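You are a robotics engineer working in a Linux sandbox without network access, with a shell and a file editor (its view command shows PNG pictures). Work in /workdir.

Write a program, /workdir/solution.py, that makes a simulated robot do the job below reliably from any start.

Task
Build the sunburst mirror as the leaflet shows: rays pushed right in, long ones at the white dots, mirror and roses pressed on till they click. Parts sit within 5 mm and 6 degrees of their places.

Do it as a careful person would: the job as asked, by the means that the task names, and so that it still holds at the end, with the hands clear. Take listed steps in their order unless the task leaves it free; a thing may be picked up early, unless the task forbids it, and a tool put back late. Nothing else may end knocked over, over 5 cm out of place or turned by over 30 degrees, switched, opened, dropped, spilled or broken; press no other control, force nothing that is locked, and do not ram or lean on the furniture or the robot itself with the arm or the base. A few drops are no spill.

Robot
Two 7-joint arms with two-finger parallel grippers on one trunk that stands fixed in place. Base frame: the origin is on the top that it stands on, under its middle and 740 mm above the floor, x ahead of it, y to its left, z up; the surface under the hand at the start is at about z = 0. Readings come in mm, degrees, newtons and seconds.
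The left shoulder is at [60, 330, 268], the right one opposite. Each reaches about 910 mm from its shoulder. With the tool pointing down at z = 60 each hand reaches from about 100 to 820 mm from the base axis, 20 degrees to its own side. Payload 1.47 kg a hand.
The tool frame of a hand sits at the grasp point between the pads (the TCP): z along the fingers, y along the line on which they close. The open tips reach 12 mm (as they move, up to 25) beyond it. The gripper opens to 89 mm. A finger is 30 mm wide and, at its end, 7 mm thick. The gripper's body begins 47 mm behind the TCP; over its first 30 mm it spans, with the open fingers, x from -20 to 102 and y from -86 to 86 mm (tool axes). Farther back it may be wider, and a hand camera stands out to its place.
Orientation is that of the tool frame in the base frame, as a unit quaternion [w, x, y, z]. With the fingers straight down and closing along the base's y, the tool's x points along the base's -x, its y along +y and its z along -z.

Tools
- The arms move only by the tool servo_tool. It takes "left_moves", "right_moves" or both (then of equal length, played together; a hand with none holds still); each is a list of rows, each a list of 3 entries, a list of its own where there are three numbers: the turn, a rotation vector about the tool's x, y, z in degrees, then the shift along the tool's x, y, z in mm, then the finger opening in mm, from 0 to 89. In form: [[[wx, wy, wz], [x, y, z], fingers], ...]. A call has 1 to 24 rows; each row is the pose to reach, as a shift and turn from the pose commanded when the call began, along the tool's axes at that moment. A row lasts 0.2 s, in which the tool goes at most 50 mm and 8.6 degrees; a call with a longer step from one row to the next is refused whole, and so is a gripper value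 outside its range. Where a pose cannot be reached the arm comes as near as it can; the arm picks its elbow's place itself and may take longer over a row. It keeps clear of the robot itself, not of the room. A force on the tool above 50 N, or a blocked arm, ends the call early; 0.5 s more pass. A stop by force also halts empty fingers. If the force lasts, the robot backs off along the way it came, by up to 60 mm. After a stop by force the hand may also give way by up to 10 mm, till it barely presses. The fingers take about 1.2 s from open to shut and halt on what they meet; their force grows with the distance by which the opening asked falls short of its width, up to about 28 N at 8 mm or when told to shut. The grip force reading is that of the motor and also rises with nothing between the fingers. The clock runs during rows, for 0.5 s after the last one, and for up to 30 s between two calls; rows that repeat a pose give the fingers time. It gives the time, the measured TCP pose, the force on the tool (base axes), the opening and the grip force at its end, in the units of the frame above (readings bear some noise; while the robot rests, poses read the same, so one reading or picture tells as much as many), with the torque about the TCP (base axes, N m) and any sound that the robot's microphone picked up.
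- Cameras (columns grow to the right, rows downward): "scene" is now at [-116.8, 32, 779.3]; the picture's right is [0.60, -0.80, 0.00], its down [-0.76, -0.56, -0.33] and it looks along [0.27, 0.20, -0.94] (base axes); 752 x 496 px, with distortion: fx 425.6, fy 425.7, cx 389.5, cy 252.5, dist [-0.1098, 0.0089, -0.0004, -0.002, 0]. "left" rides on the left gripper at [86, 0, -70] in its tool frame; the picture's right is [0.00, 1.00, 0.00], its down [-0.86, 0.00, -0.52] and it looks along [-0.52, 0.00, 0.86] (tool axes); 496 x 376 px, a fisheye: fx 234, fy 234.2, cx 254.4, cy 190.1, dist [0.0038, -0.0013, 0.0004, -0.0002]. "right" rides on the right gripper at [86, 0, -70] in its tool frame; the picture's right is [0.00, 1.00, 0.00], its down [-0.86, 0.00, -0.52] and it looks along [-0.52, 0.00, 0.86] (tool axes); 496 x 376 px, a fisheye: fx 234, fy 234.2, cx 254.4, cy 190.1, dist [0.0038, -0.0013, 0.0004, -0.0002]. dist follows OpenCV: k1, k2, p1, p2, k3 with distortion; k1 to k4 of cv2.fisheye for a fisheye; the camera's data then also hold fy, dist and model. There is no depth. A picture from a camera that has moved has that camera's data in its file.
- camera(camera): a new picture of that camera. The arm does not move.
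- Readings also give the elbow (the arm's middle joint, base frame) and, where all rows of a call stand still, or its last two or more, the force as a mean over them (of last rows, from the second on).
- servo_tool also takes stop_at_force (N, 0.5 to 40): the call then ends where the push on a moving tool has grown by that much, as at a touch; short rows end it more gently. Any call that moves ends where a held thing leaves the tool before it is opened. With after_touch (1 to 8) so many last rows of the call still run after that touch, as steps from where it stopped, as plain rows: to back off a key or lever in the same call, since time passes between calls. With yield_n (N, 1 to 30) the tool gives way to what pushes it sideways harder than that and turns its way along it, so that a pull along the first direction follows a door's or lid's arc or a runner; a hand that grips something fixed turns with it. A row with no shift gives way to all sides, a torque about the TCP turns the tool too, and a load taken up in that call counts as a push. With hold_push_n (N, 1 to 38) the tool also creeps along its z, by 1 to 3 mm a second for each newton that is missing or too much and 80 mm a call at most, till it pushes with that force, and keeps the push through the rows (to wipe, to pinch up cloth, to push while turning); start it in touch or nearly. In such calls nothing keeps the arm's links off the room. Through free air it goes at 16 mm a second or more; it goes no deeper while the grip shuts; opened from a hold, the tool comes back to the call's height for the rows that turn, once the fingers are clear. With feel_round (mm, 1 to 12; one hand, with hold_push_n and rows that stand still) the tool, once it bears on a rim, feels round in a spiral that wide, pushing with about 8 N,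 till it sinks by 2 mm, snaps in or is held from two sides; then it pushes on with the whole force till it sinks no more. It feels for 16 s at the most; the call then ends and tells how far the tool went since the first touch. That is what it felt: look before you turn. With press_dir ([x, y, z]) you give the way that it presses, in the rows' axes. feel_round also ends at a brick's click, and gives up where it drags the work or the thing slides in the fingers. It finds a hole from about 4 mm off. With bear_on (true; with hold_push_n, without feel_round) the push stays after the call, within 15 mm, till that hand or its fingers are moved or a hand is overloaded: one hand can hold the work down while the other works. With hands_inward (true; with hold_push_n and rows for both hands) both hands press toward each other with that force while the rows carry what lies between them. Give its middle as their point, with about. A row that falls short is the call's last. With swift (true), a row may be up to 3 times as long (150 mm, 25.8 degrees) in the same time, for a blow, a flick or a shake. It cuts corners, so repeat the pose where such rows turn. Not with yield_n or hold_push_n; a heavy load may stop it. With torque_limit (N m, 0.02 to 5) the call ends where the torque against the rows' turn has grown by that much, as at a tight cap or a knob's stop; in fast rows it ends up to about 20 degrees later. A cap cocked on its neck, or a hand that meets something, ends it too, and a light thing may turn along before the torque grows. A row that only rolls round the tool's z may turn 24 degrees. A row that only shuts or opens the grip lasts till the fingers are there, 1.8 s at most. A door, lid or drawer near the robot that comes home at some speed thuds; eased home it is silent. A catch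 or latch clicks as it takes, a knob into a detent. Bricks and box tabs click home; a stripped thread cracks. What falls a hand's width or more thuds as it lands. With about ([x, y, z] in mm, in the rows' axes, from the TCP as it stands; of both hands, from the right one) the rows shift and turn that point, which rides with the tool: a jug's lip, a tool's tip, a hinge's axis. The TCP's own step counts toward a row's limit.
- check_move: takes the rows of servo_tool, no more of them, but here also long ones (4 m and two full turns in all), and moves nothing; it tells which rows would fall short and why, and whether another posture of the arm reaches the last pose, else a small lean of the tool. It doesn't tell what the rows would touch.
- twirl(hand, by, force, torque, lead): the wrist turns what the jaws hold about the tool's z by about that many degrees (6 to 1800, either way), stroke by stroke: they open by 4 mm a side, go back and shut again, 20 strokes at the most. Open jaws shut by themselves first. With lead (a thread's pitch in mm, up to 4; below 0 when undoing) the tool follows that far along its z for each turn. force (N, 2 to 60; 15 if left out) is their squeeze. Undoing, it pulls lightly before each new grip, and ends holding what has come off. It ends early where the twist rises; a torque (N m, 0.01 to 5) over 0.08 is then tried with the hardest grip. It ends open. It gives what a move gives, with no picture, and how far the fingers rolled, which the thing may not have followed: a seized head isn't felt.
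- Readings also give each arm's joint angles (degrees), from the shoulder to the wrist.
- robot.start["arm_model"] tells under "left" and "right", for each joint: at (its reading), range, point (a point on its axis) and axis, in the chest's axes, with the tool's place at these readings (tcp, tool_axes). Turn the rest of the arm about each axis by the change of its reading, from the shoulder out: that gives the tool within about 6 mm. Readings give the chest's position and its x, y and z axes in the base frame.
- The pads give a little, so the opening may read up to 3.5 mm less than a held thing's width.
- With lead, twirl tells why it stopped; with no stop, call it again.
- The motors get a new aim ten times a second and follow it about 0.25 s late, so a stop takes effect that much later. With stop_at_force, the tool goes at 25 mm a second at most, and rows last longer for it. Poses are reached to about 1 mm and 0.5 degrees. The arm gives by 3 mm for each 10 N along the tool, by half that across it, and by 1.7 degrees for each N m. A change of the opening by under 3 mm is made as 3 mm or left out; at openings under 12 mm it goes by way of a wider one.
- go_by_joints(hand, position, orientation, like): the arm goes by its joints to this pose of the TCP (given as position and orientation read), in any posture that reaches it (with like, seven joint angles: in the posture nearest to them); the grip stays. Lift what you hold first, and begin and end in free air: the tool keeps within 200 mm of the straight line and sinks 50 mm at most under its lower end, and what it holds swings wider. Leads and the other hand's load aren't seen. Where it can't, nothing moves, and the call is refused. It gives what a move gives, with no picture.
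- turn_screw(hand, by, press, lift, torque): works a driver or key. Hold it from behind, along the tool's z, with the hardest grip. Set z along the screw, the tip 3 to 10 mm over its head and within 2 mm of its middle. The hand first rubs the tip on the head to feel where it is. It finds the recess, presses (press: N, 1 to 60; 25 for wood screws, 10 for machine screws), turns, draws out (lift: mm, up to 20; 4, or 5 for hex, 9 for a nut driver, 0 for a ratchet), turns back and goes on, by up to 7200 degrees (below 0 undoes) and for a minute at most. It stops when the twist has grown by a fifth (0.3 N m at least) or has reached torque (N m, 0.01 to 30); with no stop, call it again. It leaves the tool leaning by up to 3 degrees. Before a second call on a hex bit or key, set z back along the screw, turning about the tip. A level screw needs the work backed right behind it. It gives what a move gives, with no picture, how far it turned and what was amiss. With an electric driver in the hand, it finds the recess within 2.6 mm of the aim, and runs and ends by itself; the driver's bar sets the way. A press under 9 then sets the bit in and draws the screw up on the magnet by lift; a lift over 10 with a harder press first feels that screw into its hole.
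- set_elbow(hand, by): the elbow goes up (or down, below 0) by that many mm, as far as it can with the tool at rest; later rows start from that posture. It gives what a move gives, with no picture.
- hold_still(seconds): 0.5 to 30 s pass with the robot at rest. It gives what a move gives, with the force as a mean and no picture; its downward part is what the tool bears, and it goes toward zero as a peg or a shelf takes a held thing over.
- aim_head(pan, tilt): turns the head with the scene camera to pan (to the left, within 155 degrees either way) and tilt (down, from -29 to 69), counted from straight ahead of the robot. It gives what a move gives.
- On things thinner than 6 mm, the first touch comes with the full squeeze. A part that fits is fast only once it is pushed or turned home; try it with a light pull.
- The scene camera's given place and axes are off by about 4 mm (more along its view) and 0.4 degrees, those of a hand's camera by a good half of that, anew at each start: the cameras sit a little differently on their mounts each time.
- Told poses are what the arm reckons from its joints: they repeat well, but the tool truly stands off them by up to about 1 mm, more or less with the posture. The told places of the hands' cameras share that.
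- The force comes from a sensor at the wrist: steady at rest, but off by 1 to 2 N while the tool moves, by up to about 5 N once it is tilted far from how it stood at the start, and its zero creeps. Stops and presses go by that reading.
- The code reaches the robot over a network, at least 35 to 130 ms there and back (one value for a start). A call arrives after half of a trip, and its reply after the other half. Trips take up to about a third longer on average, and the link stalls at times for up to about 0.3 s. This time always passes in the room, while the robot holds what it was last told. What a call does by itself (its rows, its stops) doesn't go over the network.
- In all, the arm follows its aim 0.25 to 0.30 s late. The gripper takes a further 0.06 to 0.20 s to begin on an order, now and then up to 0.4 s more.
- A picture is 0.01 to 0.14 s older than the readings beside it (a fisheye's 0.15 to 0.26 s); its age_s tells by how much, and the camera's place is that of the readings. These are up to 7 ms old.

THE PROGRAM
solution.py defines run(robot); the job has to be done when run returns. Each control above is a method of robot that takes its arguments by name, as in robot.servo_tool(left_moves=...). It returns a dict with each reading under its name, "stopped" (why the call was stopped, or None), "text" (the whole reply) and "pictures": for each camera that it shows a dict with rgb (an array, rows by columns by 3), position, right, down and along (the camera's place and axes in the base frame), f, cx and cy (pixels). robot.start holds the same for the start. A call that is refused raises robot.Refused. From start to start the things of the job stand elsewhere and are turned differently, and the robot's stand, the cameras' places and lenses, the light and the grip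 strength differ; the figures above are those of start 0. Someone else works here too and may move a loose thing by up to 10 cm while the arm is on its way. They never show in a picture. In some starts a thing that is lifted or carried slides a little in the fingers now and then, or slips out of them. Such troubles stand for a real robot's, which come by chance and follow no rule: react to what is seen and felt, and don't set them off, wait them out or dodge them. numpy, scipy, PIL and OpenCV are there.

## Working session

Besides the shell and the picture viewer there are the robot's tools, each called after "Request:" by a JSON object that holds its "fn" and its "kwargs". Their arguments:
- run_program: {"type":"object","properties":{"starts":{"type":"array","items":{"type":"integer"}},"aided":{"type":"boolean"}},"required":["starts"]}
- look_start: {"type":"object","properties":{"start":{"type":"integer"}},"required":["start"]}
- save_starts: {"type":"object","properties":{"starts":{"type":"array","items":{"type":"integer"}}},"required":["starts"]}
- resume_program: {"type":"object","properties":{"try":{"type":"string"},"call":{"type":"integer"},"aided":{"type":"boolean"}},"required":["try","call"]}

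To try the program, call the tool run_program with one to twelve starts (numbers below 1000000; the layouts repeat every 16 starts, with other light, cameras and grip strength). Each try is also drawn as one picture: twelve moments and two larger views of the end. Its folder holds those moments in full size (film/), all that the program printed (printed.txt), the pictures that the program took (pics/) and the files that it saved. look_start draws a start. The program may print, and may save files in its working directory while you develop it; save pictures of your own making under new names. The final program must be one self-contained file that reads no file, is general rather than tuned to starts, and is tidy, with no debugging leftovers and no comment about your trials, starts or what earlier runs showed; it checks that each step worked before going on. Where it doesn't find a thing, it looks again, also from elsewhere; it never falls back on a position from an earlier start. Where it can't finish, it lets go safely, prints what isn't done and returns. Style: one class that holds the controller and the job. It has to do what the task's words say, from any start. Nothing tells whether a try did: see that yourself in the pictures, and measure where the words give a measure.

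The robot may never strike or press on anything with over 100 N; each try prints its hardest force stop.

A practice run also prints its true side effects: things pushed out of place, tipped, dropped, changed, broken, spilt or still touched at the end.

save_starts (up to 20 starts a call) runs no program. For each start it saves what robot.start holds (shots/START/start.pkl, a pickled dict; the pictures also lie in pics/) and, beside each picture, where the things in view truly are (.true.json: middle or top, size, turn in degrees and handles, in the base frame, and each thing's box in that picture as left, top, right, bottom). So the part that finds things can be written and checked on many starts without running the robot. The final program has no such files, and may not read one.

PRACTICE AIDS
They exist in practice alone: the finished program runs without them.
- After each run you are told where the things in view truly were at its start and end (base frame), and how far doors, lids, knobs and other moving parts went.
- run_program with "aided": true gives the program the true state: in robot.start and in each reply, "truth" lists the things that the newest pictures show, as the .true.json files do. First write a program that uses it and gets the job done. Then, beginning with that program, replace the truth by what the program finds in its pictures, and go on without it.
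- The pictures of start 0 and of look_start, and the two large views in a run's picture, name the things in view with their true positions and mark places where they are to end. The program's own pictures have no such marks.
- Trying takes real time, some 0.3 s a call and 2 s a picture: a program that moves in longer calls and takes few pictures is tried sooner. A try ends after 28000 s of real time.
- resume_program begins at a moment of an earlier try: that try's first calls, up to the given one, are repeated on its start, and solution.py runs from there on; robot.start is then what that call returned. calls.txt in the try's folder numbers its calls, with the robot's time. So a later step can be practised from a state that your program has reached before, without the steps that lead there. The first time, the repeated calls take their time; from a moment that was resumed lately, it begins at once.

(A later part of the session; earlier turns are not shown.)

```bash
cd /workdir; sed -n 441,860p src/30_class.py
```

```text
            tightest = np.minimum(tightest, np.minimum(spare(outline(seat)), table_inset(table, head) - 6))
            free = np.minimum(spare(lane(seat)), table_inset(table, head + HOLE_DEPTH * seat.axis))
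            grounds.append(np.where(free > 8, 90 * np.exp(-free / 10), np.inf))
            efforts.append(np.min([self.awkwardness(hand, grip) + self.relay_cost(hand, place.kind) for hand in HANDS], 0)
                           + np.min([self.awkwardness(hand, behind) for hand in HANDS], 0) / 2)
        lanes = np.add(grounds, efforts)
        cost = 500 * np.exp(-tightest / 8)
        turning = np.interp(self.to_tall_things(at), [150, 225], [250, 40])
        guess = cost + np.minimum(lanes, BLOCKED).sum(0) + turning * (lanes > BLOCKED).any(0)
        return [Record(kind="hub", at=at[i], yaw=yaw, cost=cost[i], guess=guess[i], turning=turning[i],
                       grounds=[ground[i] for ground in grounds], lanes=[]) for i in np.flatnonzero(tightest > 8)]

    def is_racked(self, part):
        if part.kind not in self.scene.racks:
            return False
        return slab_distance(self.scene.racks[part.kind], part.at + RAYS[part.kind].rails[1] * part.axis) < 8

    def choose_site(self):
        """The place and turn for the hub, with the lanes along which rays can be pushed in there."""
        slabs = self.fixed_slabs() + [slab for part in self.loose if self.is_racked(part) for slab in outline(part)]
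        room = self.free_room(slabs)
        sites = [site for yaw in range(0, 60, 5) for site in self.guess_sites(room, yaw)]
        tried, good = [], []
        for site in sorted(sites, key=lambda site: site.guess):
            if any(hub_shift(site, other) < 24 + 4 * len(tried) for other in tried):
                continue
            tried.append(site)
            for place, ground in zip(self.places, site.grounds):
                cost = ground + self.lane_cost(self.seated(place, site), site, slabs) if ground < BLOCKED else ground
                site.cost += min(cost, BLOCKED)
                site.lanes += [place.angle] if cost < BLOCKED else []
            site.cost += site.turning * (len(site.lanes) < 12)
            if {angle % 60 for angle in site.lanes} == {0, 30}:
                good.append(site)
            if len(good) == 8 or len(tried) == 40:
                break
        if not good:
            raise RuntimeError("there is no room to build")
        return min(good, key=lambda site: site.cost)

    def lane_cost(self, seat, site, slabs):
        """How awkward it is for the arms to bring a ray to this seat and push it in."""
        push = self.plan_push(seat, HOLE_DEPTH - ENTRY)
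        plans = self.plan_grasps(seat, slabs, hub=site).values() if push else ()
        return min((plan.cost + push.cost / 2 + self.relay_cost(plan.hand, seat.kind) for plan in plans), default=np.inf)

    def is_open(self, place, yaw):
        """Whether this place can be worked on when the hub stands on its site at this yaw."""
        return place.kind in ROUND or (place.angle + 60 * round((yaw - self.site.yaw) / 60)) % 360 in self.site.lanes

    def relay_cost(self, hand, kind):
        """What it adds that the other hand has to pass this one the parts of a kind."""
        far = [norm((middle_of(part) - SHOULDER[hand])[:2]) > 690 for part in self.loose if part.kind == kind]
        return 14 * np.mean(far) if far else 0

    # ------------------------------------------------------------ taking and putting down

    def reach_down(self, hand, position, axes):
        """Lowers the open fingers to a grasp, feeling for anything in their way."""
        self.move(hand, position + 12 * UP - 20 * axes[:, 2], axes=axes, pace=15)
        if self.move(hand, position + 12 * UP, position + 2 * UP, pace=5, stop_at_force=6):
            raise RuntimeError("the fingers met something on their way down")
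        self.move(hand, position, axes=axes)

    def take(self, part, plan):
        """Looks at a loose part from just above and picks it up. Gives False if the plan has gone stale."""
        hand, shape = plan.hand, KIT[part.kind]
        self.set_fingers(hand, max(shape.opening, 44))
        self.travel(hand, plan.joints)
        if self.see_part(self.look(hand), part) > 9 or not grasp_pose(part, plan.style):
            return False
        position, axes = grasp_pose(part, plan.style)
        self.opening[hand] = shape.opening
        self.reach_down(hand, position, axes)
        self.set_fingers(hand, shape.closing)
        if not self.grips(hand) or abs(self.width(hand) - shape.width) > 2.5 + 0.06 * shape.width:
            raise RuntimeError(f"the fingers missed a part ({part.kind})")
        position, axes = self.position(hand), self.axes(hand)
        balls = np.vstack([part_balls(each) for each in [part] + self.fitted() * (part is self.hub)])
        balls[:, :3] = (balls[:, :3] - position) @ axes
        self.held = Record(hand=hand, part=part, style=plan.style, balls=balls, axes=axes,
                           at=(part.at - position) @ axes * (1, 0, 1))
        self.loose = [other for other in self.loose if other is not part]
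        self.move(hand, position + 12 * UP, position + 12 * UP - 62 * axes[:, 2], pace=16)
        return True

    def let_go(self, hand):
        """Opens the fingers just clear of what they hold and lifts them away."""
        self.held = None
        self.set_fingers(hand, min(self.width(hand) + 10, 89))
        self.rise(hand)

    def rise(self, hand):
        position = self.position(hand) - 12 * self.axes(hand)[:, 2]
        self.move(hand, position, at_height(position, max(position[2], SAFE_Z + 50)), pace=18)

    def plan_laying(self, laid, turned):
        """A plan to lay the held part down like this, turned so far about the vertical since it was taken."""
        held = self.held
        axes = turn(2, turned) @ held.axes
        if laid.kind in RAYS:
            axes = grasp_pose(laid, Record(spin=held.style.spin, pitch=0, roll=0, slide=0))[1] @ turn(1, held.style.pitch)
        position, opening = laid.at - axes @ held.at, KIT[laid.kind].width + 10
        fingers = finger_balls(opening - 10)
        position = position + max(0.5, 1.5 - (position[2] + fingers[:, :3] @ axes[2] - fingers[:, 3]).min()) * UP
        return self.plan_reach(held.hand, [position, position + 76 * UP], axes, arm_balls(held.hand, opening, held.balls),
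                               wrist_side(self.joints(held.hand)))

    def lay(self, laid, plan):
        part = self.held.part
        self.travel(plan.hand, plan.joints)
        self.move(plan.hand, plan.path[0] + 30 * UP, axes=plan.axes)
        if not self.move(plan.hand, plan.path[0] + 2 * UP, pace=5, stop_at_force=5):
            self.move(plan.hand, plan.path[0], axes=plan.axes)
        vars(part).update(vars(laid))
        if part is not self.hub:
            self.loose.append(part)
        self.let_go(plan.hand)

    def lay_aside(self, takers):
        """Lays the held part on a free spot, off the star's ground, where one of these hands can take it."""
        part, giver = self.held.part, self.held.hand
        slabs = self.slabs(without=part)
        room = self.free_room(slabs + ([] if part is self.hub else self.working_ground()))
        spots = self.scene.table.grid[::4, ::4].reshape(-1, 3)
        spots = spots[(room(spots) > 28) & (table_inset(self.scene.table, spots) > 50)]
        turns = self.random.uniform(-180, 180, len(spots))
        balls = part_balls(part)
        points = spots[:, None] + (balls[:, :3] - middle_of(part)) @ turn(2, turns).transpose(0, 2, 1)
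        spare = (np.minimum(room(points), table_inset(self.scene.table, points) - 10) - balls[:, 3]).min(1)
        cost = 60 * np.exp(-spare / 15) + self.awkwardness(giver, spots) + 0.01 * norm(spots - self.site.at)
        cost += np.min([self.awkwardness(hand, spots) for hand in takers], 0) + 0.01 * norm(spots - self.position(giver))
        options = []
        for i in [i for i in np.argsort(cost) if spare[i] > 12][:80]:
            if part.kind in RAYS:
                ray = RAYS[part.kind]
                axis = heading(yaw_of(part.axis) + turns[i]) + (ray.head_radius - ROD_RADIUS) / ray.head_at * UP
                laid = Record(kind=part.kind, at=at_height(spots[i] - axis * ray.length / 2, ROD_RADIUS), axis=axis / norm(axis))
            else:
                laid = Record(kind=part.kind, at=spots[i], yaw=part.yaw + turns[i])
            plan = self.plan_laying(laid, turns[i])
            retakes = plan and self.plan_grasps(laid, slabs, takers)
            if retakes:
                options.append((cost[i] + plan.cost + min(retake.cost for retake in retakes.values()), laid, plan))
            if len(options) == 6:
                break
        if not options:
            raise RuntimeError(f"there is no spot to lay a part ({part.kind}) down")
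        self.lay(*min(options, key=lambda option: option[0])[1:])

    def pass_on(self, part, takers):
        """Takes a part in whatever way it can be had and lays it where one of these hands takes it well."""
        for _ in range(4):
            plans = self.plan_grasps(part, self.slabs(without=part), plain=False)
            if not plans:
                break
            if self.take(part, min(plans.values(), key=lambda plan: plan.cost)):
                return self.lay_aside(takers)
        raise RuntimeError(f"a part ({part.kind}) is out of reach")

    def fetch(self, parts, goals):
        """Gets one of these parts into a hand in a way that suits one of the goal plans, which it returns."""
        if not goals:
            raise RuntimeError(f"the place for a part ({parts[0].kind}) is out of reach")
        easiest = min(goals.values(), key=lambda goal: goal.cost)
        parts = sorted(parts, key=lambda part: self.awkwardness(easiest.hand, middle_of(part))
                       + 0.02 * norm(middle_of(part) - self.site.at))
        part = next((part for part in parts[:-1] if self.plan_grasps(part, self.slabs(without=part), plain=False)), parts[-1])
        passed = False
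        for _ in range(6):
            plans = self.plan_grasps(part, self.slabs(without=part), {hand for hand, _ in goals})
            costs = {key: plans[key].cost + goals[key].cost for key in plans if key in goals}
            key = min(costs, key=costs.get, default=None)
            if key is None or not passed and costs[key] > easiest.cost + 75:
                self.pass_on(part, [easiest.hand])
                passed = True
            elif self.take(part, plans[key]):
                goal = goals[key]
                plan = self.plan_reach(goal.hand, goal.path, goal.axes, goal.balls, wrist_side(self.joints(goal.hand)))
                if plan:
                    return Record(**vars(plan), style=goal.style)
                self.lay_aside([easiest.hand])
        raise RuntimeError(f"a part ({part.kind}) could not be taken")

    def set_hub(self, places):
        """Carries the hub, with any rays in it, onto its site, turned so that most of these places are open."""
        self.fetch([self.hub], self.plan_grasps(self.site, self.slabs(without=self.hub)))
        options = []
        for yaw in self.site.yaw + np.arange(0, 360, 60):
            laid = Record(kind="hub", at=self.site.at, yaw=yaw)
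            plan = self.plan_laying(laid, yaw - self.hub.yaw)
            if plan:
                options.append((plan.cost - 200 * sum(self.is_open(place, yaw) for place in places), laid, plan))
        if not options:
            raise RuntimeError("the hub's site is out of reach")
        self.lay(*min(options, key=lambda option: option[0])[1:])
        self.inspect([place for place in self.places if place.filled or place.kind == "mirror"])

    # ------------------------------------------------------------ fitting

    def touch_down(self, hand, expected):
        """Lowers the tool till what it holds touches, and tells how far above the expected place that is."""
        free = self.force(hand)
        for height in np.arange(2.5, -5, -0.9):
            push = (self.feel(hand, expected + height * UP) - free)[2]
            if push > 0.6:
                return self.position(hand)[2] + GRIP_GIVE * push - expected[2]
        return -np.inf

    def insert_ray(self, place, hand, axes):
        """Feels for the hub's top with the held ray's tip, which gives the hole's height, and puts the tip in."""
        seat = self.seated(place)
        home = seat.at - axes @ self.held.at
        beside_dot = 12 * np.cross(UP, seat.axis) * (place.kind == "long")
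        on_top = home + (HOLE_DEPTH - 7) * seat.axis + beside_dot + (HUB_TOP + ROD_RADIUS - HOLE_Z) * UP
        self.move(hand, on_top + 55 * UP, on_top + 10 * UP, axes=axes, pace=16, rest=4)
        error = self.touch_down(hand, on_top)
        if abs(error) > 3.5:
            return False
        home, on_top = home + error * UP, on_top + (error + 4) * UP
        mouth = home + (HOLE_DEPTH + 3) * seat.axis
        self.move(hand, on_top, on_top, at_height(mouth + 3 * seat.axis, on_top[2]), mouth, pace=6)
        self.move(hand, home + (HOLE_DEPTH - ENTRY) * seat.axis, pace=2, rest=2)
        place.filled, place.gap = True, HOLE_DEPTH - ENTRY
        self.let_go(hand)
        return True

    def push_in(self, place):
        """Pushes a ray that lies with its tip in the hole right in, with the shut fingers against its head."""
        plan, gap = self.plan_push(self.seated(place), place.gap), place.gap
        if not plan:
            raise RuntimeError(f"the head of a ray ({place.kind}) is out of reach")
        end, start, above = plan.path
        self.set_fingers(plan.hand, 0)
        self.travel(plan.hand, plan.joints)
        self.reach_down(plan.hand, start, plan.axes)
        self.move(plan.hand, end, pace=1.5, rest=2)
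        self.move(plan.hand, start, above, pace=12)
        self.inspect([place])
        if not place.filled or place.gap > max(gap - 3, HOLE_DEPTH / 2):
            place.filled = False
            raise RuntimeError(f"a ray ({place.kind}) missed its hole")

    def press(self, hand, lowest, hardest):
        """Presses down till a click, a height or a force, giving way sideways so that the hub stays put."""
        free, force, self.clicked = self.force(hand), np.zeros(3), False
        for _ in range(45):
            if self.clicked or self.position(hand)[2] < lowest or force[2] > hardest(self.position(hand)[2]):
                break
            force = self.feel(hand, self.aim[hand] + at_height(ARM_GIVE * force * (force[2] > 1.5), -2.0)) - free
        return self.clicked

    def press_on(self, place, hand, axes):
        """Sets the held mirror or rose on its peg and presses it down."""
        home = self.seated(place).at - axes @ self.held.at
        self.move(hand, home + 55 * UP, home + 14 * UP, axes=axes, pace=14, rest=4)
        place.home = self.press(hand, home[2] - 3, lambda z: 30 if z < home[2] + 5 else 6)
        place.filled = place.home or self.position(hand)[2] < home[2] + 5
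        self.ease_off(hand)
        if not place.filled:
            return False
        self.let_go(hand)
        self.inspect([place])
        return True

    def ease_off(self, hand):
        """Takes the force off the tool without moving what it bears on."""
        for _ in range(5):
            if self.force(hand)[2] > 2.5:
                self.feel(hand, self.aim[hand] + self.force(hand) * (ARM_GIVE, ARM_GIVE, 0.4))

    def fit(self, place):
        """Fetches a part for this place of the hub and fits it, or lays it down if it sits badly in the fingers."""
        parts = [part for part in self.loose if part.kind == place.kind]
        if not parts:
            raise RuntimeError(f"a part ({place.kind}) was not found")
        goal = self.fetch(parts, self.plan_grasps(self.seated(place), self.slabs(without=self.hub), hub=self.hub))
        self.travel(goal.hand, goal.joints)
        view = self.look(goal.hand)
        if self.see_hub(view) > 12:
            raise RuntimeError("the hub has moved")
        axes = grasp_pose(self.seated(place), goal.style)[1]
        if not (self.sits_well(view) and (self.insert_ray if place.kind in RAYS else self.press_on)(place, goal.hand, axes)):
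            self.rise(goal.hand)
            self.lay_aside([goal.hand])

    def sits_well(self, view):
        """Notes how far the held part has slid in the fingers, and tells whether it can be fitted so."""
        held, axes = self.held, self.axes(self.held.hand)
        if held.part.kind in ROUND:
            return True
        way = 1 if held.style.spin else -1
        ray = Record(kind=held.part.kind, at=self.position(held.hand) + axes @ held.at, axis=way * axes[:, 0])
        slid = head_shift(view, ray) if held.style.spin else tip_shift(view, ray)
        if slid is not None:
            held.at[0] += way * slid
        return slid is not None and abs(slid) < 12

    def press_home(self, place):
        """Presses from above on a mirror or rose that sits on its peg but hasn't clicked."""
        part, shape = self.seated(place), ROUND[place.kind]
        plan = min(self.plan_grasps(part, []).values(), key=lambda plan: plan.cost, default=None)
        if not plan:
            raise RuntimeError(f"the place for a part ({place.kind}) is out of reach")
        hand, top = plan.hand, part.at + (shape.height + FINGER_TIP) * UP
        self.set_fingers(hand, shape.pressing)
        self.travel(hand, plan.joints)
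        self.move(hand, top + 12 * UP, axes=plan.axes, pace=14, rest=4)
        place.home = self.press(hand, top[2] - 6, lambda z: shape.hardest) or self.position(hand)[2] < top[2] + 1
        self.ease_off(hand)
        self.rise(hand)
        self.inspect([place])

    def inspect(self, places):
        """Looks from above at these places of the hub: which hold a part, and is each ray right in?"""
        while places:
            first = places[0]
            yaw, out = self.hub.yaw + first.angle, {"long": 70, "short": 50}.get(first.kind, 0)
            view = self.view_from_above(self.hub.at + out * heading(yaw), 300, tuple(self.mounts) or HANDS, yaw, (-0.2, 0, 0.98))
            if not view:
                raise RuntimeError("the hub can't be looked at")
            if self.see_hub(view) > 4:
                places = places + [place for place in self.places if place.filled]
            roses = [place for place in self.places if place.kind == "rose"]
            if not any(place.filled for place in roses):
                for place, angle in zip(roses, peg_angles(view, self.hub)):
                    place.angle = angle
            for place in self.places:
                seat = self.seated(place)
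                far_end = seat.at + RAYS[place.kind].length * seat.axis if place.kind in RAYS else seat.at
                if place is first or in_clear_view(view, far_end):
                    gap = measure_gap(view, seat) if place.filled else None
                    place.filled = gap is not None and -6 < gap < HOLE_DEPTH - 2
                    place.gap = gap if place.filled else 0.0
                    most = WORST_GAP if place.home else GOOD_GAP
                    place.home = place.filled and (gap < most if place.kind in RAYS else place.home)
                    places = [other for other in places if other is not place]

    # ------------------------------------------------------------ the job

    def free_hands(self):
        """Brings both hands up, with whatever they hold laid down."""
        for hand in HANDS:
            if self.held and self.held.hand == hand:
                self.rise(hand)
                try:
                    self.lay_aside(HANDS)
                except RuntimeError:
                    if self.held:
                        self.move(hand, at_height(self.position(hand), FINGER_TIP), pace=5, stop_at_force=5)
                    self.let_go(hand)
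            elif self.position(hand)[2] < SAFE_Z + 25:
                self.let_go(hand)

    def strays(self):
        """The loose parts that lie in the way of the work."""
        ground = self.working_ground()
        return [part for part, balls in zip(self.loose, map(part_balls, self.loose))
                if (slab_distance(ground, balls[:, :3]) - balls[:, 3]).min() < 5 and not self.is_racked(part)]

    def work(self):
        """Does the next step of the job. Gives False when none is left."""
        stage = self.stage()
        todo = [place for place in self.places if place.kind == stage and not place.home]
        ready = [place for place in todo if self.is_open(place, self.hub.yaw)]
        begun = [place for place in ready if place.filled]
        near = [hand for hand in self.uncalibrated if norm((self.hub.at - SHOULDER[hand])[:2]) < 620]
        movable = stage in RAYS and all(part.kind in RAYS for part in self.fitted())
        if near:
            self.calibrate(near[0])
        elif begun:
            (self.push_in if stage in RAYS else self.press_home)(max(begun, key=lambda place: place.gap))
        elif movable and self.strays():
            self.pass_on(self.strays()[0], [min(HANDS, key=lambda hand: self.awkwardness(hand, self.site.at))])
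        elif movable and (hub_shift(self.hub, self.site) > 10 or not ready):
            self.set_hub(todo)
        elif stage not in self.stages_begun:
            self.inspect([place for place in self.places if place.filled])
            self.stages_begun.append(self.stage())
        elif ready:
            self.fit(ready[0])
        else:
            return False
        return True

    def stage(self):
        return next((place.kind for place in self.places if not place.home), "done")

    def build(self):
        """Works till the job is done or stops getting on; after any trouble the table is surveyed anew."""
        troubled, most_home, patience = True, 0, PATIENCE
        while patience:
            try:
                if troubled:
                    self.free_hands()
                    self.explore()
                    troubled = False
                if not self.work():
                    break
            except (RuntimeError, self.robot.Refused) as trouble:
                print(f"Looking again: {trouble}.")
                troubled = True
            home = sum(place.home for place in self.places)
            most_home, patience = max(home, most_home), PATIENCE if home > most_home else patience - 1
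        self.finish()

    def finish(self):
        """Lets go, takes the hands away and says what is left undone."""
        try:
            self.free_hands()
            for hand in sorted(HANDS, key=lambda hand: self.position(hand)[2]):
                self.travel(hand, PARKED)
        except (RuntimeError, self.robot.Refused) as trouble:
            print(f"The arms are not parked: {trouble}.")
        undone = [f"{place.kind} at {place.angle} degrees" for place in self.places if not place.home]
        print(f"Not fitted: {', '.join(undone)}." if undone else "The sunburst mirror is built.")


def run(robot):
    SunburstBuilder(robot).build()
```

```bash
cd /workdir; cat dev/build.sh dev/hook.py dev/lg.sh dev/ed.py dev/mockall.sh; cat dev/mock.py
```

```text
#!/bin/bash
# build.sh [dev-hook] [options]
cd /workdir; cat src/*.py > dev/sol.py
if [ -n "$1" ]; then cat dev/sol.py dev/$1.py | sed "s/^OPT = dict()  # OPTIONS/OPT = dict($2)/" > solution.py; else cp dev/sol.py solution.py; fi


# ======== dev hook
import pickle, traceback, time, os, sys
np.set_printoptions(precision=1, suppress=True, linewidth=220)
KN = {'hub': 'hub', 'long': 'long rosebud', 'short': 'short pearl', 'mirror': 'mirror', 'rose': 'paper rose'}
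OPT = dict()  # OPTIONS
class Proxy:
    def __init__(s, r): s.r = r; s.start = r.start; s.Refused = r.Refused; s.n = OPT.get('call', 0); s.truth = r.start.get('truth'); s.f = open('log.txt', 'w'); s.b = None; s.last = None; s.all = []
    def log(s, *a): print(f"{s.n:4d} {s.b.state['t']:6.1f}", *a, file=s.f, flush=True)
    def near(s, kind, at):
        c = [t for t in s.truth or [] if KN[kind] in t['name'] and 'rack' not in t['name']]
        t = min(c, key=lambda t: norm(np.array(t['centre']) - at), default=None)
        return t if t and norm((np.array(t['centre']) - at)[:2]) < 30 else None
    def __getattr__(s, name):
        def f(**k):
            s.n += 1; b = s.b
            try: o = getattr(s.r, name)(**k)
            except s.Refused as e: s.log('REFUSED', name, e, k.get('like'), b.joints(k.get('hand', 'left'))); raise
            if o.get('truth'): s.truth = o['truth']
            s.all.append((s.n, name, {a: v for a, v in o.items() if a not in ('pictures', 'text')}))
            ex = [l for l in o['text'].splitlines() if l.startswith('heard') or 'reach' in l or 'would' in l]
            if o['stopped'] or ex: s.log('!!', name, str(o['stopped'])[:110], [l[:200] for l in ex])
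            if name == 'go_by_joints' and np.abs(np.array(o[k['hand'] + '_joint angles']) - k['like']).max() > 10: s.log('!! posture', np.array(k['like']), o[k['hand'] + '_joint angles'])
            if b.held and name != 'camera' and s.truth:
                h = b.held; p = np.array(o[h.hand + '_position']); R = Rotation.from_quat(np.roll(o[h.hand + '_orientation'], -1)).as_matrix()
                m = h.at + (middle_of(h.part) - h.part.at + UP * {'hub': 16.5, 'mirror': 5.5, 'rose': 14.7}.get(h.part.kind, 0)) @ h.axes
                t = s.near(h.part.kind, p + R @ m)
                if t:
                    d = (t['centre'] - p) @ R - m
                    if s.last is None or s.last[0] is not h or norm(d - s.last[1]) > 1.8: s.last = (h, d); s.log('   inhand', h.part.kind, d, 'tilt', t['tilt'], 'w', o[h.hand + '_grip_width'], o[h.hand + '_grip_force'])
            return o
        return f
class Dev(SunburstBuilder):
    def log(b, *a): b.robot.log(*a)
    def err(b, part):
        t = b.robot.near(part.kind, middle_of(part))
        return '' if not t else f"err {(middle_of(part) - t['centre'])[:2]} {wrap((yaw_of(part.axis) if part.kind in RAYS else part.yaw) - t['yaw'], 120):.1f} z{t['centre'][2]} tilt{t['tilt']}"
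    def see_hub(b, v):
        m = super().see_hub(v); h = measure_hub(v, b.scene, 0)
        b.log('  hub', b.hub.at[:2], round(b.hub.yaw, 2), f'moved {m:.1f} n{len(h.angles)} sc{h.scale:.3f} mf{h.misfit:.2f}', b.err(b.hub)); return m
    def see_part(b, v, p):
        m = super().see_part(v, p)
        if p.kind != 'hub': b.log('  part', p.kind, middle_of(p), f"moved {m:.1f} mf{getattr(p, 'misfit', 0):.1f}", b.err(p))
        return m
    def calibrate(b, h): super().calibrate(h); b.log('calib', h, h in b.mounts and np.round(b.mounts[h], 2).tolist())
    def explore(b):
        b.log('explore'); super().explore(); s = b.scene
        b.log('scene', s.table.centre, s.table.half, s.leaflet.foot, round(s.leaflet.yaw), s.tall, list(s.racks), ''.join(p.kind[0] for p in b.loose))
        pickle.dump((s.table, s.leaflet, s.tall, [b.hub] + b.loose), open(f'world{b.robot.n}.pkl', 'wb')); b.world = b.robot.n
    def take(b, p, plan): b.log(' take', p.kind, plan.hand, middle_of(p), [getattr(plan.style, a) for a in ('spin', 'pitch', 'roll', 'slide')], round(plan.cost)); return super().take(p, plan)
    def lay(b, l, plan): b.log(' lay', l.kind, plan.hand, middle_of(l), round(plan.cost)); return super().lay(l, plan)
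    def feel(b, h, s):
        f = super().feel(h, s); b.log('      feel', b.position(h), b.position(h) - s, np.round(f @ b.axes(h), 2).tolist()); return f
    def set_fingers(b, h, g):
        super().set_fingers(h, g)
        if 0 < g < 11 or g == 28: b.log('      grip', round(g, 2), b.width(h), b.state[h + '_grip_force'])
    def touch_down(b, *a): r = super().touch_down(*a); b.log('  touch', round(r, 2)); return r
    def sits_well(b, v): a = b.held.at.copy(); r = super().sits_well(v); b.log('  sits', b.held.part.kind, b.held.style.spin, r, a, b.held.at - a); return r
    def fit(b, p): b.log('FIT', p.kind, p.angle); return super().fit(p)
    def push_in(b, p): b.log('PUSH', p.kind, p.angle, round(p.gap, 1)); return super().push_in(p)
    def press_home(b, p): b.log('PRESS', p.kind, p.angle); return super().press_home(p)
    def choose_site(b): s = super().choose_site(); b.log('site', s.at, s.yaw, round(s.cost), s.lanes); return s
    def inspect(b, places):
        super().inspect(places); o = []; H = b.robot.near('hub', b.hub.at)
        for p in b.places:
            t = b.robot.near(p.kind, middle_of(b.seated(p)))
            if p.filled or any(p is q for q in places): o.append(f"{p.kind[0]}{p.angle}:{f'{p.gap:.1f}' if p.filled else 'EMPTY'}" + (f"({norm((np.array(t['centre']) - H['centre'])[:2]) - norm((middle_of(b.seated(p)) - b.hub.at)[:2]):.1f},{t['centre'][2]:.0f})" if t and H else ''))
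        b.log('  inspect', *o)
    def work(b):
        pickle.dump({k: v for k, v in vars(b).items() if k not in ('robot', 'state', 'scene')} | dict(racks=b.scene.racks), open(f'state{b.robot.n}.pkl', 'wb'))
        if sum(p.home for p in b.places) >= OPT.get('upto', 99): return False
        try: return super().work()
        except (RuntimeError, b.robot.Refused) as e:
            b.log('TROUBLE', e); OPT['troubles'] = OPT.get('troubles', 99) - 1
            if OPT['troubles'] < 0: return False
            raise
def run(robot):
    p = Proxy(robot); b = p.b = Dev(p); t = time.time()
    if 'call' in OPT:
        d = pickle.load(open(f"/workdir/runs/{OPT['run']}/state{OPT['call']}.pkl", 'rb')); w = pickle.load(open(f"/workdir/runs/{OPT['run']}/world{d['world']}.pkl", 'rb'))
        b.scene = Record(table=w[0], leaflet=w[1], tall=w[2], racks=d.pop('racks')); vars(b).update(d); pickle.dump(w, open(f'world{b.world}.pkl', 'wb'))
        b.explore = lambda: vars(b).pop('explore')
    try: b.build()
    except Exception: traceback.print_exc(limit=-3, file=sys.stdout)
    pickle.dump(p.all, open('replies.pkl', 'wb'))
    print('calls', p.n, 'real', round(time.time() - t), 'cpu', round(time.process_time()))
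#!/bin/bash
# lg.sh run from to [grep -v pattern]
awk -v a=$2 -v b=$3 '$1>=a && $1<=b' /workdir/runs/$1/log.txt | grep -av -E "${4:-ZZZ}" | cut -c1-4,12-230 | sed 's/feel \[[^]]*\]/feel/; s/  */ /g; s/\[ /[/g; s/ \]/]/g; s/ z16.0 tilt0//'
import glob
class Ed:
    def __init__(s): s.t={p:open(p).read() for p in sorted(glob.glob('/workdir/src/*.py'))+['/workdir/dev/hook.py','/workdir/dev/mock.py']}
    def find(s,a):
        c=[p for p in s.t if a in s.t[p] and 'src' in p] or [p for p in s.t if a in s.t[p]];assert len(c)==1,c;return c[0]
    def rep(s,a,b,n=1):
        try: p=s.find(a);assert n==0 or s.t[p].count(a)==n,s.t[p].count(a);s.t[p]=s.t[p].replace(a,b)
        except Exception as e: print('FAILED rep',repr(a[:70]),e)
    def cut(s,a,b,new):
        try: p=s.find(a);t=s.t[p];assert t.count(a)==1,t.count(a);i=t.index(a);j=t.index(b,i+1) if b else len(t);s.t[p]=t[:i]+new+t[j:]
        except Exception as e: print('FAILED cut',repr(a[:70]),e)
    def __enter__(s): return s
    def __exit__(s,e,*_):
        for p,t in s.t.items(): open(p,'w').write(t)
#!/bin/bash
cd /workdir; export OMP_NUM_THREADS=1 OPENBLAS_NUM_THREADS=1
L=${@:-$(seq 0 15)}
echo $L | tr ' ' '\n' | xargs -P2 -I{} sh -c 'python3 dev/mock.py {} > /tmp/mock{}.txt 2>&1'
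for i in $L; do uniq /tmp/mock$i.txt | tail -n 4 | sed "s/  */ /g; s/\. / /g; s/\.\]/]/g; s/\[ /[/g; s/array//; s/'//g; s/aside_//g; s/ at \([0-9]*\) degrees/\1/g" | cut -c1-260; done
"""Offline run of the planning with perfect kinematics and no vision."""
import sys,time,pickle,copy,collections;sys.path.insert(0,'/workdir/dev')
from sol import *
np.set_printoptions(precision=0,suppress=True,linewidth=200)
W=pickle.load(open('/workdir/dev/worlds.pkl','rb'))
class Rob:
    class Refused(Exception):pass
    def __init__(s): s.q={h:PARKED.copy() for h in HANDS};s.g={h:89 for h in HANDS};s.n=0;s.b=None;s.worst=np.full(6,999.);s.top=0;s.start=s.rep()
    def rep(s):
        d=dict(text='',stopped=None);s.n+=1
        for h in HANDS:
            o,f=forward_kinematics(h,s.q[h]);d[h+'_position']=o[0,-1];d[h+'_orientation']=np.roll(Rotation.from_matrix(f[0,-1]).as_quat(),1);d[h+'_joint angles']=s.q[h].copy()
            d[h+'_grip_width']=s.g[h] if s.g[h] else KIT[s.b.kind].width;d[h+'_ft_force']=np.zeros(3);d[h+'_grip_force']=20
            if s.b and s.b.held and s.b.held.hand==h: s.top=max(s.top,o[0,-1,2])
        return d
    def go_by_joints(s,hand,position,orientation,like): s.q[hand]=np.array(like);return s.rep()
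    def servo_tool(s,**k):
        h='left' if 'left_moves' in k else 'right';rows=k[h+'_moves'];assert len(rows)<=24
        o,f=forward_kinematics(h,s.q[h]);o,f=o[0,-1],f[0,-1];last=np.zeros(3)
        for w,x,g in rows:
            assert norm(np.array(x)-last)<=50;last=np.array(x)
            s.q[h]=follow(h,s.q[h][None],o+f@x,f@Rotation.from_rotvec(w,degrees=True).as_matrix())[0];s.g[h]=g
        s.worst=np.minimum(s.worst,s.b.clearances(h,s.q[h][None],arm_balls(h,max(g,10)))[0])
        return s.rep()
class M(SunburstBuilder):
    kind='hub'
    def explore(b):
        if b.scene: b.cnt['trouble']+=1;return
        t,l,ta,p=copy.deepcopy(W[b.s]);b.hub=p[0];b.loose=p[1:];b.scene=Record(table=t,leaflet=l,tall=ta,racks=find_racks(t,b.loose))
        for x in b.loose:
            if x.kind in RAYS:x.at[2]=18
        b.first=b.slabs()
        if hasattr(b,'cnt'): b.site=b.choose_site()
    def look(b,c): return None
    def see_hub(b,v): return 0
    def see_part(b,v,p): b.kind=p.kind;return 0
    def sits_well(b,v): return True
    def calibrate(b,h): b.mounts[h]=0;b.uncalibrated.remove(h)
    def set_hub(b,p): b.cnt['hub']+=1;return super().set_hub(p)
    def lay_aside(b,t): b.cnt['aside_'+b.held.part.kind]+=1;return super().lay_aside(t)
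    def press(b,*a): return True
    def inspect(b,places):
        for p in places: p.home=p.filled;p.gap=0
    def touch_down(b,h,e): return 0
    def choose_site(b):
        t=time.time();r=super().choose_site();b.ts=time.time()-t;return r
    def fetch(b,parts,goals):
        g=super().fetch(parts,goals);b.log.append(f"{g.hand[0]}{g.cost:.0f}");return g
def draw(b):
    t=b.scene.table;S=0.42;im=np.full((int(800*S),int(1500*S),3),255,np.uint8)
    P=lambda p:(int((750-(p[1]-t.centre[1]))*S),int((400-(p[0]-t.centre[0]))*S))
    cv2.rectangle(im,P(t.centre[:2]-t.half),P(t.centre[:2]+t.half),(240,215,225),-1);l=b.scene.leaflet
    cv2.fillPoly(im,[np.array([P(l.foot+turn(2,l.yaw)@(x,y,0)) for x,y in((0,-218),(0,218),(210,218),(210,-218))])],(200,200,200))
    for c,r in b.scene.tall: cv2.circle(im,P(c),int(r*S),(255,160,0),2)
    for sl,col in((b.first,(170,170,170)),(b.slabs(),(0,0,200)),(b.fixed_slabs(),(0,0,0))):
        for a,e,r,_ in sl: cv2.line(im,P(a),P(e),col,max(1,int(2*r*S)))
    cv2.putText(im,str(b.s),(5,25),0,0.9,(0,120,0),2);return im
if __name__=='__main__':
  for s in map(int,sys.argv[1:] or range(16)):
    r=Rob();b=M(r);r.b=b;b.s=s;b.cnt=collections.Counter();b.log=[];b.ts=0;t=time.time()
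    import sol;sol.PATIENCE=9
    b.build()
    print(s,b.site and (b.site.at[:2],b.site.yaw,round(b.site.cost),len(b.site.lanes),round(b.site.turning)),dict(b.cnt),' '.join(b.log),'calls',r.n,'worst',r.worst,'top',round(r.top),'t',round(b.ts),round(time.time()-t),flush=True)
    cv2.imwrite(f'/tmp/w{s}.png',draw(b))
```

```bash
cd /workdir; dev/build.sh hook "upto=2,troubles=1"; python3 -c "import solution"
```

```text
(no output)
```

Request:
{"fn": "run_program", "kwargs": {"starts": [11,2], "aided": true}}

```text
start 11: the program ran to its end; ended at 316 s after 184 calls; force stops 0; side effects: none; picture: runs/017_start11/film.png
truly, at the start (base frame, mm): sunburst hub middle [242.0, -332.0, 16.0], turned -101.0 degrees; long rosebud ray middle [297.0, -567.0, 18.0], turned -54.0 degrees; long rosebud ray middle [265.0, -590.0, 18.0], turned -54.0 degrees; long rosebud ray middle [232.0, -614.0, 18.0], turned -54.0 degrees; long rosebud ray middle [200.0, -638.0, 18.0], turned -54.0 degrees; long rosebud ray middle [168.0, -661.0, 18.0], turned -54.0 degrees; long rosebud ray middle [136.0, -685.0, 18.0], turned -54.0 degrees; short pearl ray middle [247.0, -97.0, 18.0], turned 94.0 degrees; short pearl ray middle [207.0, -100.0, 18.0], turned 94.0 degrees; short pearl ray middle [168.0, -102.0, 18.0], turned 94.0 degrees; short pearl ray middle [128.0, -105.0, 18.0], turned 94.0 degrees; short pearl ray middle [88.0, -108.0, 18.0], turned 94.0 degrees; short pearl ray middle [48.0, -111.0, 18.0], turned 94.0 degrees; round gilt mirror middle [-29.0, -187.0, 6.0], turned 75.0 degrees; pink paper rose middle [81.0, -449.0, 15.0], turned 114.0 degrees; pink paper rose middle [45.0, -572.0, 15.0], turned 2.0 degrees
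truly, at the end (base frame, mm): sunburst hub middle [-85.0, -773.0, 16.0], turned 114.0 degrees; long rosebud ray middle [296.0, -567.0, 18.0], turned -53.0 degrees; long rosebud ray middle [264.0, -591.0, 18.0], turned -53.0 degrees; long rosebud ray middle [231.0, -615.0, 18.0], turned -53.0 degrees; long rosebud ray middle [199.0, -638.0, 18.0], turned -53.0 degrees; long rosebud ray middle [-34.0, -886.0, 11.0], turned -65.0 degrees; long rosebud ray middle [-156.0, -875.0, 11.0], turned -124.0 degrees; short pearl ray middle [247.0, -97.0, 18.0], turned 94.0 degrees; short pearl ray middle [207.0, -100.0, 18.0], turned 94.0 degrees; short pearl ray middle [168.0, -102.0, 18.0], turned 94.0 degrees; round gilt mirror middle [-29.0, -187.0, 6.0], turned 75.0 degrees; pink paper rose middle [81.0, -449.0, 15.0], turned 114.0 degrees; pink paper rose middle [245.0, -819.0, 15.0], turned -44.0 degrees; pink paper rose middle [107.0, 63.0, 15.0], turned -159.0 degrees; glue stick pack middle [220.0, 870.0, 8.0], turned 174.0 degrees; long ray rack middle [214.0, -624.0, 9.0], turned 127.0 degrees
Looking again: a part (hub) slipped out of the fingers.
Not fitted: long at 120 degrees, long at 180 degrees, long at 240 degrees, long at 300 degrees, short at 30 degrees, short at 90 degrees, short at 150 degrees, short at 210 degrees, short at 270 degrees, short at 330 degrees, mirror at 0 degrees, rose at 0 degrees, rose at 120 degrees, rose at 240 degrees.
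calls 184 real 425 cpu 30

start 2: the program ran to its end; ended at 467 s after 252 calls; force stops 0; side effects: none; picture: runs/017_start2/film.png
truly, at the start (base frame, mm): sunburst hub middle [6.0, -155.0, 16.0], turned 25.0 degrees; long rosebud ray middle [25.0, 150.0, 18.0], turned 84.0 degrees; long rosebud ray middle [64.0, 146.0, 18.0], turned 84.0 degrees; long rosebud ray middle [104.0, 142.0, 18.0], turned 84.0 degrees; long rosebud ray middle [144.0, 138.0, 18.0], turned 84.0 degrees; long rosebud ray middle [184.0, 134.0, 18.0], turned 84.0 degrees; long rosebud ray middle [224.0, 130.0, 18.0], turned 84.0 degrees; short pearl ray middle [15.0, -472.0, 18.0], turned -119.0 degrees; short pearl ray middle [50.0, -491.0, 18.0], turned -119.0 degrees; short pearl ray middle [86.0, -511.0, 18.0], turned -119.0 degrees; short pearl ray middle [121.0, -530.0, 18.0], turned -119.0 degrees; short pearl ray middle [156.0, -549.0, 18.0], turned -119.0 degrees; short pearl ray middle [191.0, -568.0, 18.0], turned -119.0 degrees; round gilt mirror middle [185.0, -262.0, 6.0], turned 41.0 degrees; pink paper rose middle [279.0, -169.0, 15.0], turned -82.0 degrees; pink paper rose middle [265.0, -33.0, 15.0], turned 70.0 degrees
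truly, at the end (base frame, mm): sunburst hub middle [357.0, 331.0, 16.0], turned -169.0 degrees; long rosebud ray middle [27.0, 151.0, 18.0], turned 84.0 degrees; long rosebud ray middle [67.0, 147.0, 18.0], turned 84.0 degrees; long rosebud ray middle [106.0, 142.0, 18.0], turned 84.0 degrees; long rosebud ray middle [437.0, 236.0, 11.0], turned -50.0 degrees; long rosebud ray middle [316.0, 212.0, 11.0], turned -109.0 degrees; long rosebud ray middle [232.0, 304.0, 11.0], turned -166.0 degrees; short pearl ray middle [15.0, -472.0, 18.0], turned -119.0 degrees; short pearl ray middle [50.0, -491.0, 18.0], turned -119.0 degrees; short pearl ray middle [86.0, -511.0, 18.0], turned -119.0 degrees; short pearl ray middle [121.0, -530.0, 18.0], turned -119.0 degrees; short pearl ray middle [156.0, -549.0, 18.0], turned -119.0 degrees; short pearl ray middle [191.0, -568.0, 18.0], turned -119.0 degrees; pink paper rose middle [279.0, -169.0, 15.0], turned -82.0 degrees; pink paper rose middle [265.0, -33.0, 15.0], turned 70.0 degrees; pink paper rose middle [303.0, -315.0, 15.0], turned -81.0 degrees
Not fitted: long at 0 degrees, long at 180 degrees, long at 240 degrees, long at 300 degrees, short at 30 degrees, short at 90 degrees, short at 150 degrees, short at 210 degrees, short at 270 degrees, short at 330 degrees, mirror at 0 degrees, rose at 0 degrees, rose at 120 degrees, rose at 240 degrees.
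calls 252 real 603 cpu 44
```

```bash
cd /workdir; dev/lg.sh 017_start11 0 999 'feel|grip|posture' | cut -c1-200; echo; dev/lg.sh 017_start2 0 999 'feel|grip|posture' | cut -c1-200
```

```text
 0 explore
 29 inspect
 29 site [-84. -780. 0.] 55 360 [0, 180, 240, 300, 30, 90, 150, 210, 270, 330]
 29 scene [32. -296. 0.] [360. 704.] [-93. -317.7 0.] -178 [(array([-192.1, 278. , 0.]), np.float64(58.056204862184465))] ['long', 'short'] llllllssssssmrrr
 41 hub [241.2 -331.8] 19.18 moved 4.5 n6 sc1.000 mf0.08 err [-0.8 0.2] 0.2
 41 calib right [-0.68, 0.37, 0.36, -0.23, 0.02, -0.02]
 41 take rose right [44. -576. 0.] [90, 14, 0, 0] 22
 45 part rose [44.2 -573.2 -0.] moved 2.8 mf0.0 err [-0.8 -1.2] -2.0 z15.0 tilt0
 50 inhand rose [1.6 -0.8 0.3] tilt 0 w 31.9 13.8
 50 lay rose right [244. -820. 0.] 6
 57 take hub right [241.2 -331.8 0.] [300, 0, 0, 0] 41
 61 hub [241.1 -331.9] 19.24 moved 0.2 n6 sc1.002 mf0.12 err [-0.9 0.1] 0.2
 66 !! servo_tool stopped in row 5 (right hand): the held thing left the tool; the commanded pose is now the measured one []
 66 inhand hub [0.4 1.6 59.2] tilt 0 w 0.0 22.4
 66 TROUBLE a part (hub) slipped out of the fingers
 66 explore
 95 inspect
 95 scene [32. -296. 0.] [360. 704.] [-93. -317.7 0.] -178 [(array([-192.1, 278. , 0.]), np.float64(58.056204862184465))] ['long', 'short'] llllllssssssmrrr
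 95 take hub right [242. -334. 0.] [210, 0, 0, 0] 41
 99 hub [239.4 -332.1] 17.82 moved 3.4 n6 sc1.001 mf0.36 err [-1.6 -0.1] -0.2
 104 inhand hub [-1. -0.2 1.] tilt 0 w 9.9 27.9
 104 lay hub right [-84. -780. 0.] 34
 116 hub [-85.3 -782.2] 234.92 moved 2.6 n6 sc1.001 mf0.11 err [-0.3 -1.2] -0.1
 116 inspect m0:EMPTY
 116 FIT long 0
 116 take long right [134.9 -685.2 15.] [0, 0, 10, 0] 29
 120 part long [134.4 -686.3 18.] moved 3.2 mf1.3 err [-1.6 -1.3] 0.9 z18.0 tilt0
 125 inhand long [-0.3 0. -0.7] tilt 1 w 8.4 28.3
 128 hub [-84.9 -781.9] 234.91 moved 0.5 n5 sc0.999 mf0.09 err [0.1 -0.9] -0.1
 128 sits long 0 True [81.7 0. 17.1] [-0.6 0. 0.]
 134 touch -0.82
 138 PUSH long 0 15.5
 149 hub [-82.7 -778.2] 234.91 moved 4.3 n6 sc1.003 mf0.25 err [-0.7 -1.2] -0.1
 149 inspect l0:-0.4(-0.2,11)
 149 FIT long 60
 149 take long right [167.1 -661.1 15.] [0, 0, 0, 0] 15
 154 part long [167.2 -661.5 18.] moved 3.0 mf1.3 err [0.2 0.5] 0.4 z18.0 tilt0
 159 inhand long [-0.2 -0.3 0.3] tilt 0 w 8.0 27.6
 162 hub [-83.4 -778.3] 234.82 moved 0.8 n5 sc1.000 mf0.07 err [-1.4 -1.3] -0.2
 162 sits long 0 True [82.1 0. 16.3] [-0.4 0. 0.]
 167 touch 0.75
 171 PUSH long 60 15.5
 182 hub [-85.7 -773.3] 234.26 moved 6.1 n6 sc1.002 mf0.14 err [-0.7 -0.3] 0.3
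 182 inspect l0:1.0(-0.2,11) l60:-0.3(-0.5,11)

 0 explore
 29 inspect
 29 site [356. 324. 0.] 10 730 [60, 120, 240, 300, 30, 90, 270]
 29 scene [224. -148. 0.] [360. 704.] [367. -192. 0.] 0 [(array([449.9, -726.1, 0.]), np.float64(58.056204862184465))] ['long', 'short'] llllllssssssmrrr
 43 hub [5.4 -153.2] 24.35 moved 5.2 n6 sc0.995 mf0.23 err [-0.6 1.8] -0.6
 43 calib left [-0.67, 0.48, 1.58, -0.12, -0.26, 0.25]
 59 hub [6.7 -155.] 24.66 moved 2.6 n6 sc1.001 mf0.12 err [0.7 -0.] -0.3
 59 calib right [0.12, -0.05, 3.16, -0.3, -0.02, 0.38]
 59 take hub left [6.7 -155. 0.] [210, 0, 0, 0] 13
 68 hub [6.2 -154.5] 24.66 moved 0.7 n6 sc0.995 mf0.16 err [0.2 0.5] -0.3
 73 inhand hub [0.5 0.2 0.5] tilt 0 w 10.0 27.4
 73 lay hub left [356. 324. 0.] 14
 85 hub [355.2 323.8] 128.96 moved 2.1 n6 sc0.999 mf0.18 err [-1.8 0.8] -0.0
 85 inspect m0:EMPTY
 85 FIT long 0
 85 take long left [224.8 129.9 15.] [0, 0, 10, 0] 51
 88 part long [226.1 132.2 18.] moved 4.2 mf1.3 err [2.1 2.2] 0.4 z18.0 tilt0
 93 inhand long [2.1 -0.4 -0.7] tilt 1 w 8.4 27.9
 95 hub [355.5 323.9] 128.8 moved 0.6 n5 sc0.997 mf0.06 err [-1.5 0.9] -0.2
 95 sits long 0 True [82.1 -0. 17.] [1. 0. 0.]
 100 touch -0.18
 104 PUSH long 0 15.5
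 114 hub [361.7 314.8] 128.69 moved 11.2 n6 sc1.002 mf0.27 err [-2.3 -0.2] -0.3
 114 inspect l0:8.0(8.4,11)
 114 PUSH long 0 8.0
 124 hub [367.6 308.3] 129.03 moved 9.1 n6 sc1.000 mf0.15 err [-1.4 0.3] 0.0
 124 inspect l0:6.3(6.4,11)
 124 PUSH long 0 6.3
 134 hub [372.5 301.7] 129.0 moved 8.3 n6 sc1.000 mf0.13 err [-1.5 0.7] 0.0
 134 inspect l0:5.0(5.7,11)
 134 PUSH long 0 5.0
 144 hub [376.5 295.9] 128.96 moved 7.1 n6 sc0.999 mf0.36 err [-1.5 -0.1] -0.0
 144 inspect l0:3.7(3.6,11)
 144 PUSH long 0 3.7
 154 hub [379.5 292.2] 128.77 moved 5.0 n6 sc1.000 mf0.15 err [-1.5 0.2] -0.2
 154 inspect l0:1.4(2.2,11)
 154 take hub left [379.5 292.2 0.] [0, 0, 0, 0] 8
 157 hub [381. 293.3] 128.83 moved 1.9 n6 sc1.001 mf0.10 err [0. 1.3] -0.2
 162 inhand hub [-1.3 -0.2 0.4] tilt 0 w 10.0 28.4
 162 lay hub left [356. 324. 0.] 16
 172 hub [355.7 324.2] 190.08 moved 0.5 n6 sc0.998 mf0.27 err [-1.3 0.2] 0.1
 172 inspect l0:1.7(1.8,11) m0:EMPTY
 172 FIT long 60
 172 take long right [184.8 135.9 15.] [0, 0, 0, 0] 16
 178 part long [186.1 135.1 18.] moved 3.3 mf1.5 err [1.1 1.1] -0.3 z18.0 tilt0
 183 inhand long [0.9 -0.2 -0.3] tilt 0 w 8.0 27.5
 186 hub [358.5 324.] 190.2 moved 3.0 n5 sc1.002 mf0.10 err [1.5 0.] 0.2
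 186 sits long 0 True [82.4 -0. 17.4] [2. 0. 0.]
 188 inhand long [-1. -0.6 -0.2] tilt 0 w 8.0 27.6
 191 touch -0.15
 195 PUSH long 60 15.5
 208 hub [358.3 327.9] 190.34 moved 4.0 n6 sc0.998 mf0.71 err [-0.7 -0.1] 0.3
 208 inspect l0:5.3(4.2,11) l60:-0.3(0.2,11)
 208 FIT long 120
 208 take long right [144.8 139.9 15.] [0, 0, 0, 0] 17
 215 part long [146.9 138.7 18.] moved 3.8 mf1.3 err [0.9 0.7] -0.3 z18.0 tilt0
 220 inhand long [0.3 0.3 -0.4] tilt 0 w 8.0 27.8
 223 hub [359.7 329.3] 190.23 moved 2.1 n5 sc1.000 mf0.12 err [0.7 1.3] 0.2
 223 sits long 0 True [82.2 -0. 16.8] [0.9 0. 0.]
 228 touch -0.04
 232 PUSH long 120 15.5
 248 hub [356.5 332.7] 190.7 moved 5.2 n6 sc1.000 mf0.32 err [-0.5 1.7] -0.3
 250 hub [355.2 331.4] 190.86 moved 2.0 n6 sc0.999 mf0.28 err [-1.8 0.4] -0.1
 250 inspect l0:3.0(3.4,11) l60:2.2(1.4,11) l120:-0.3(-0.3,11)
```

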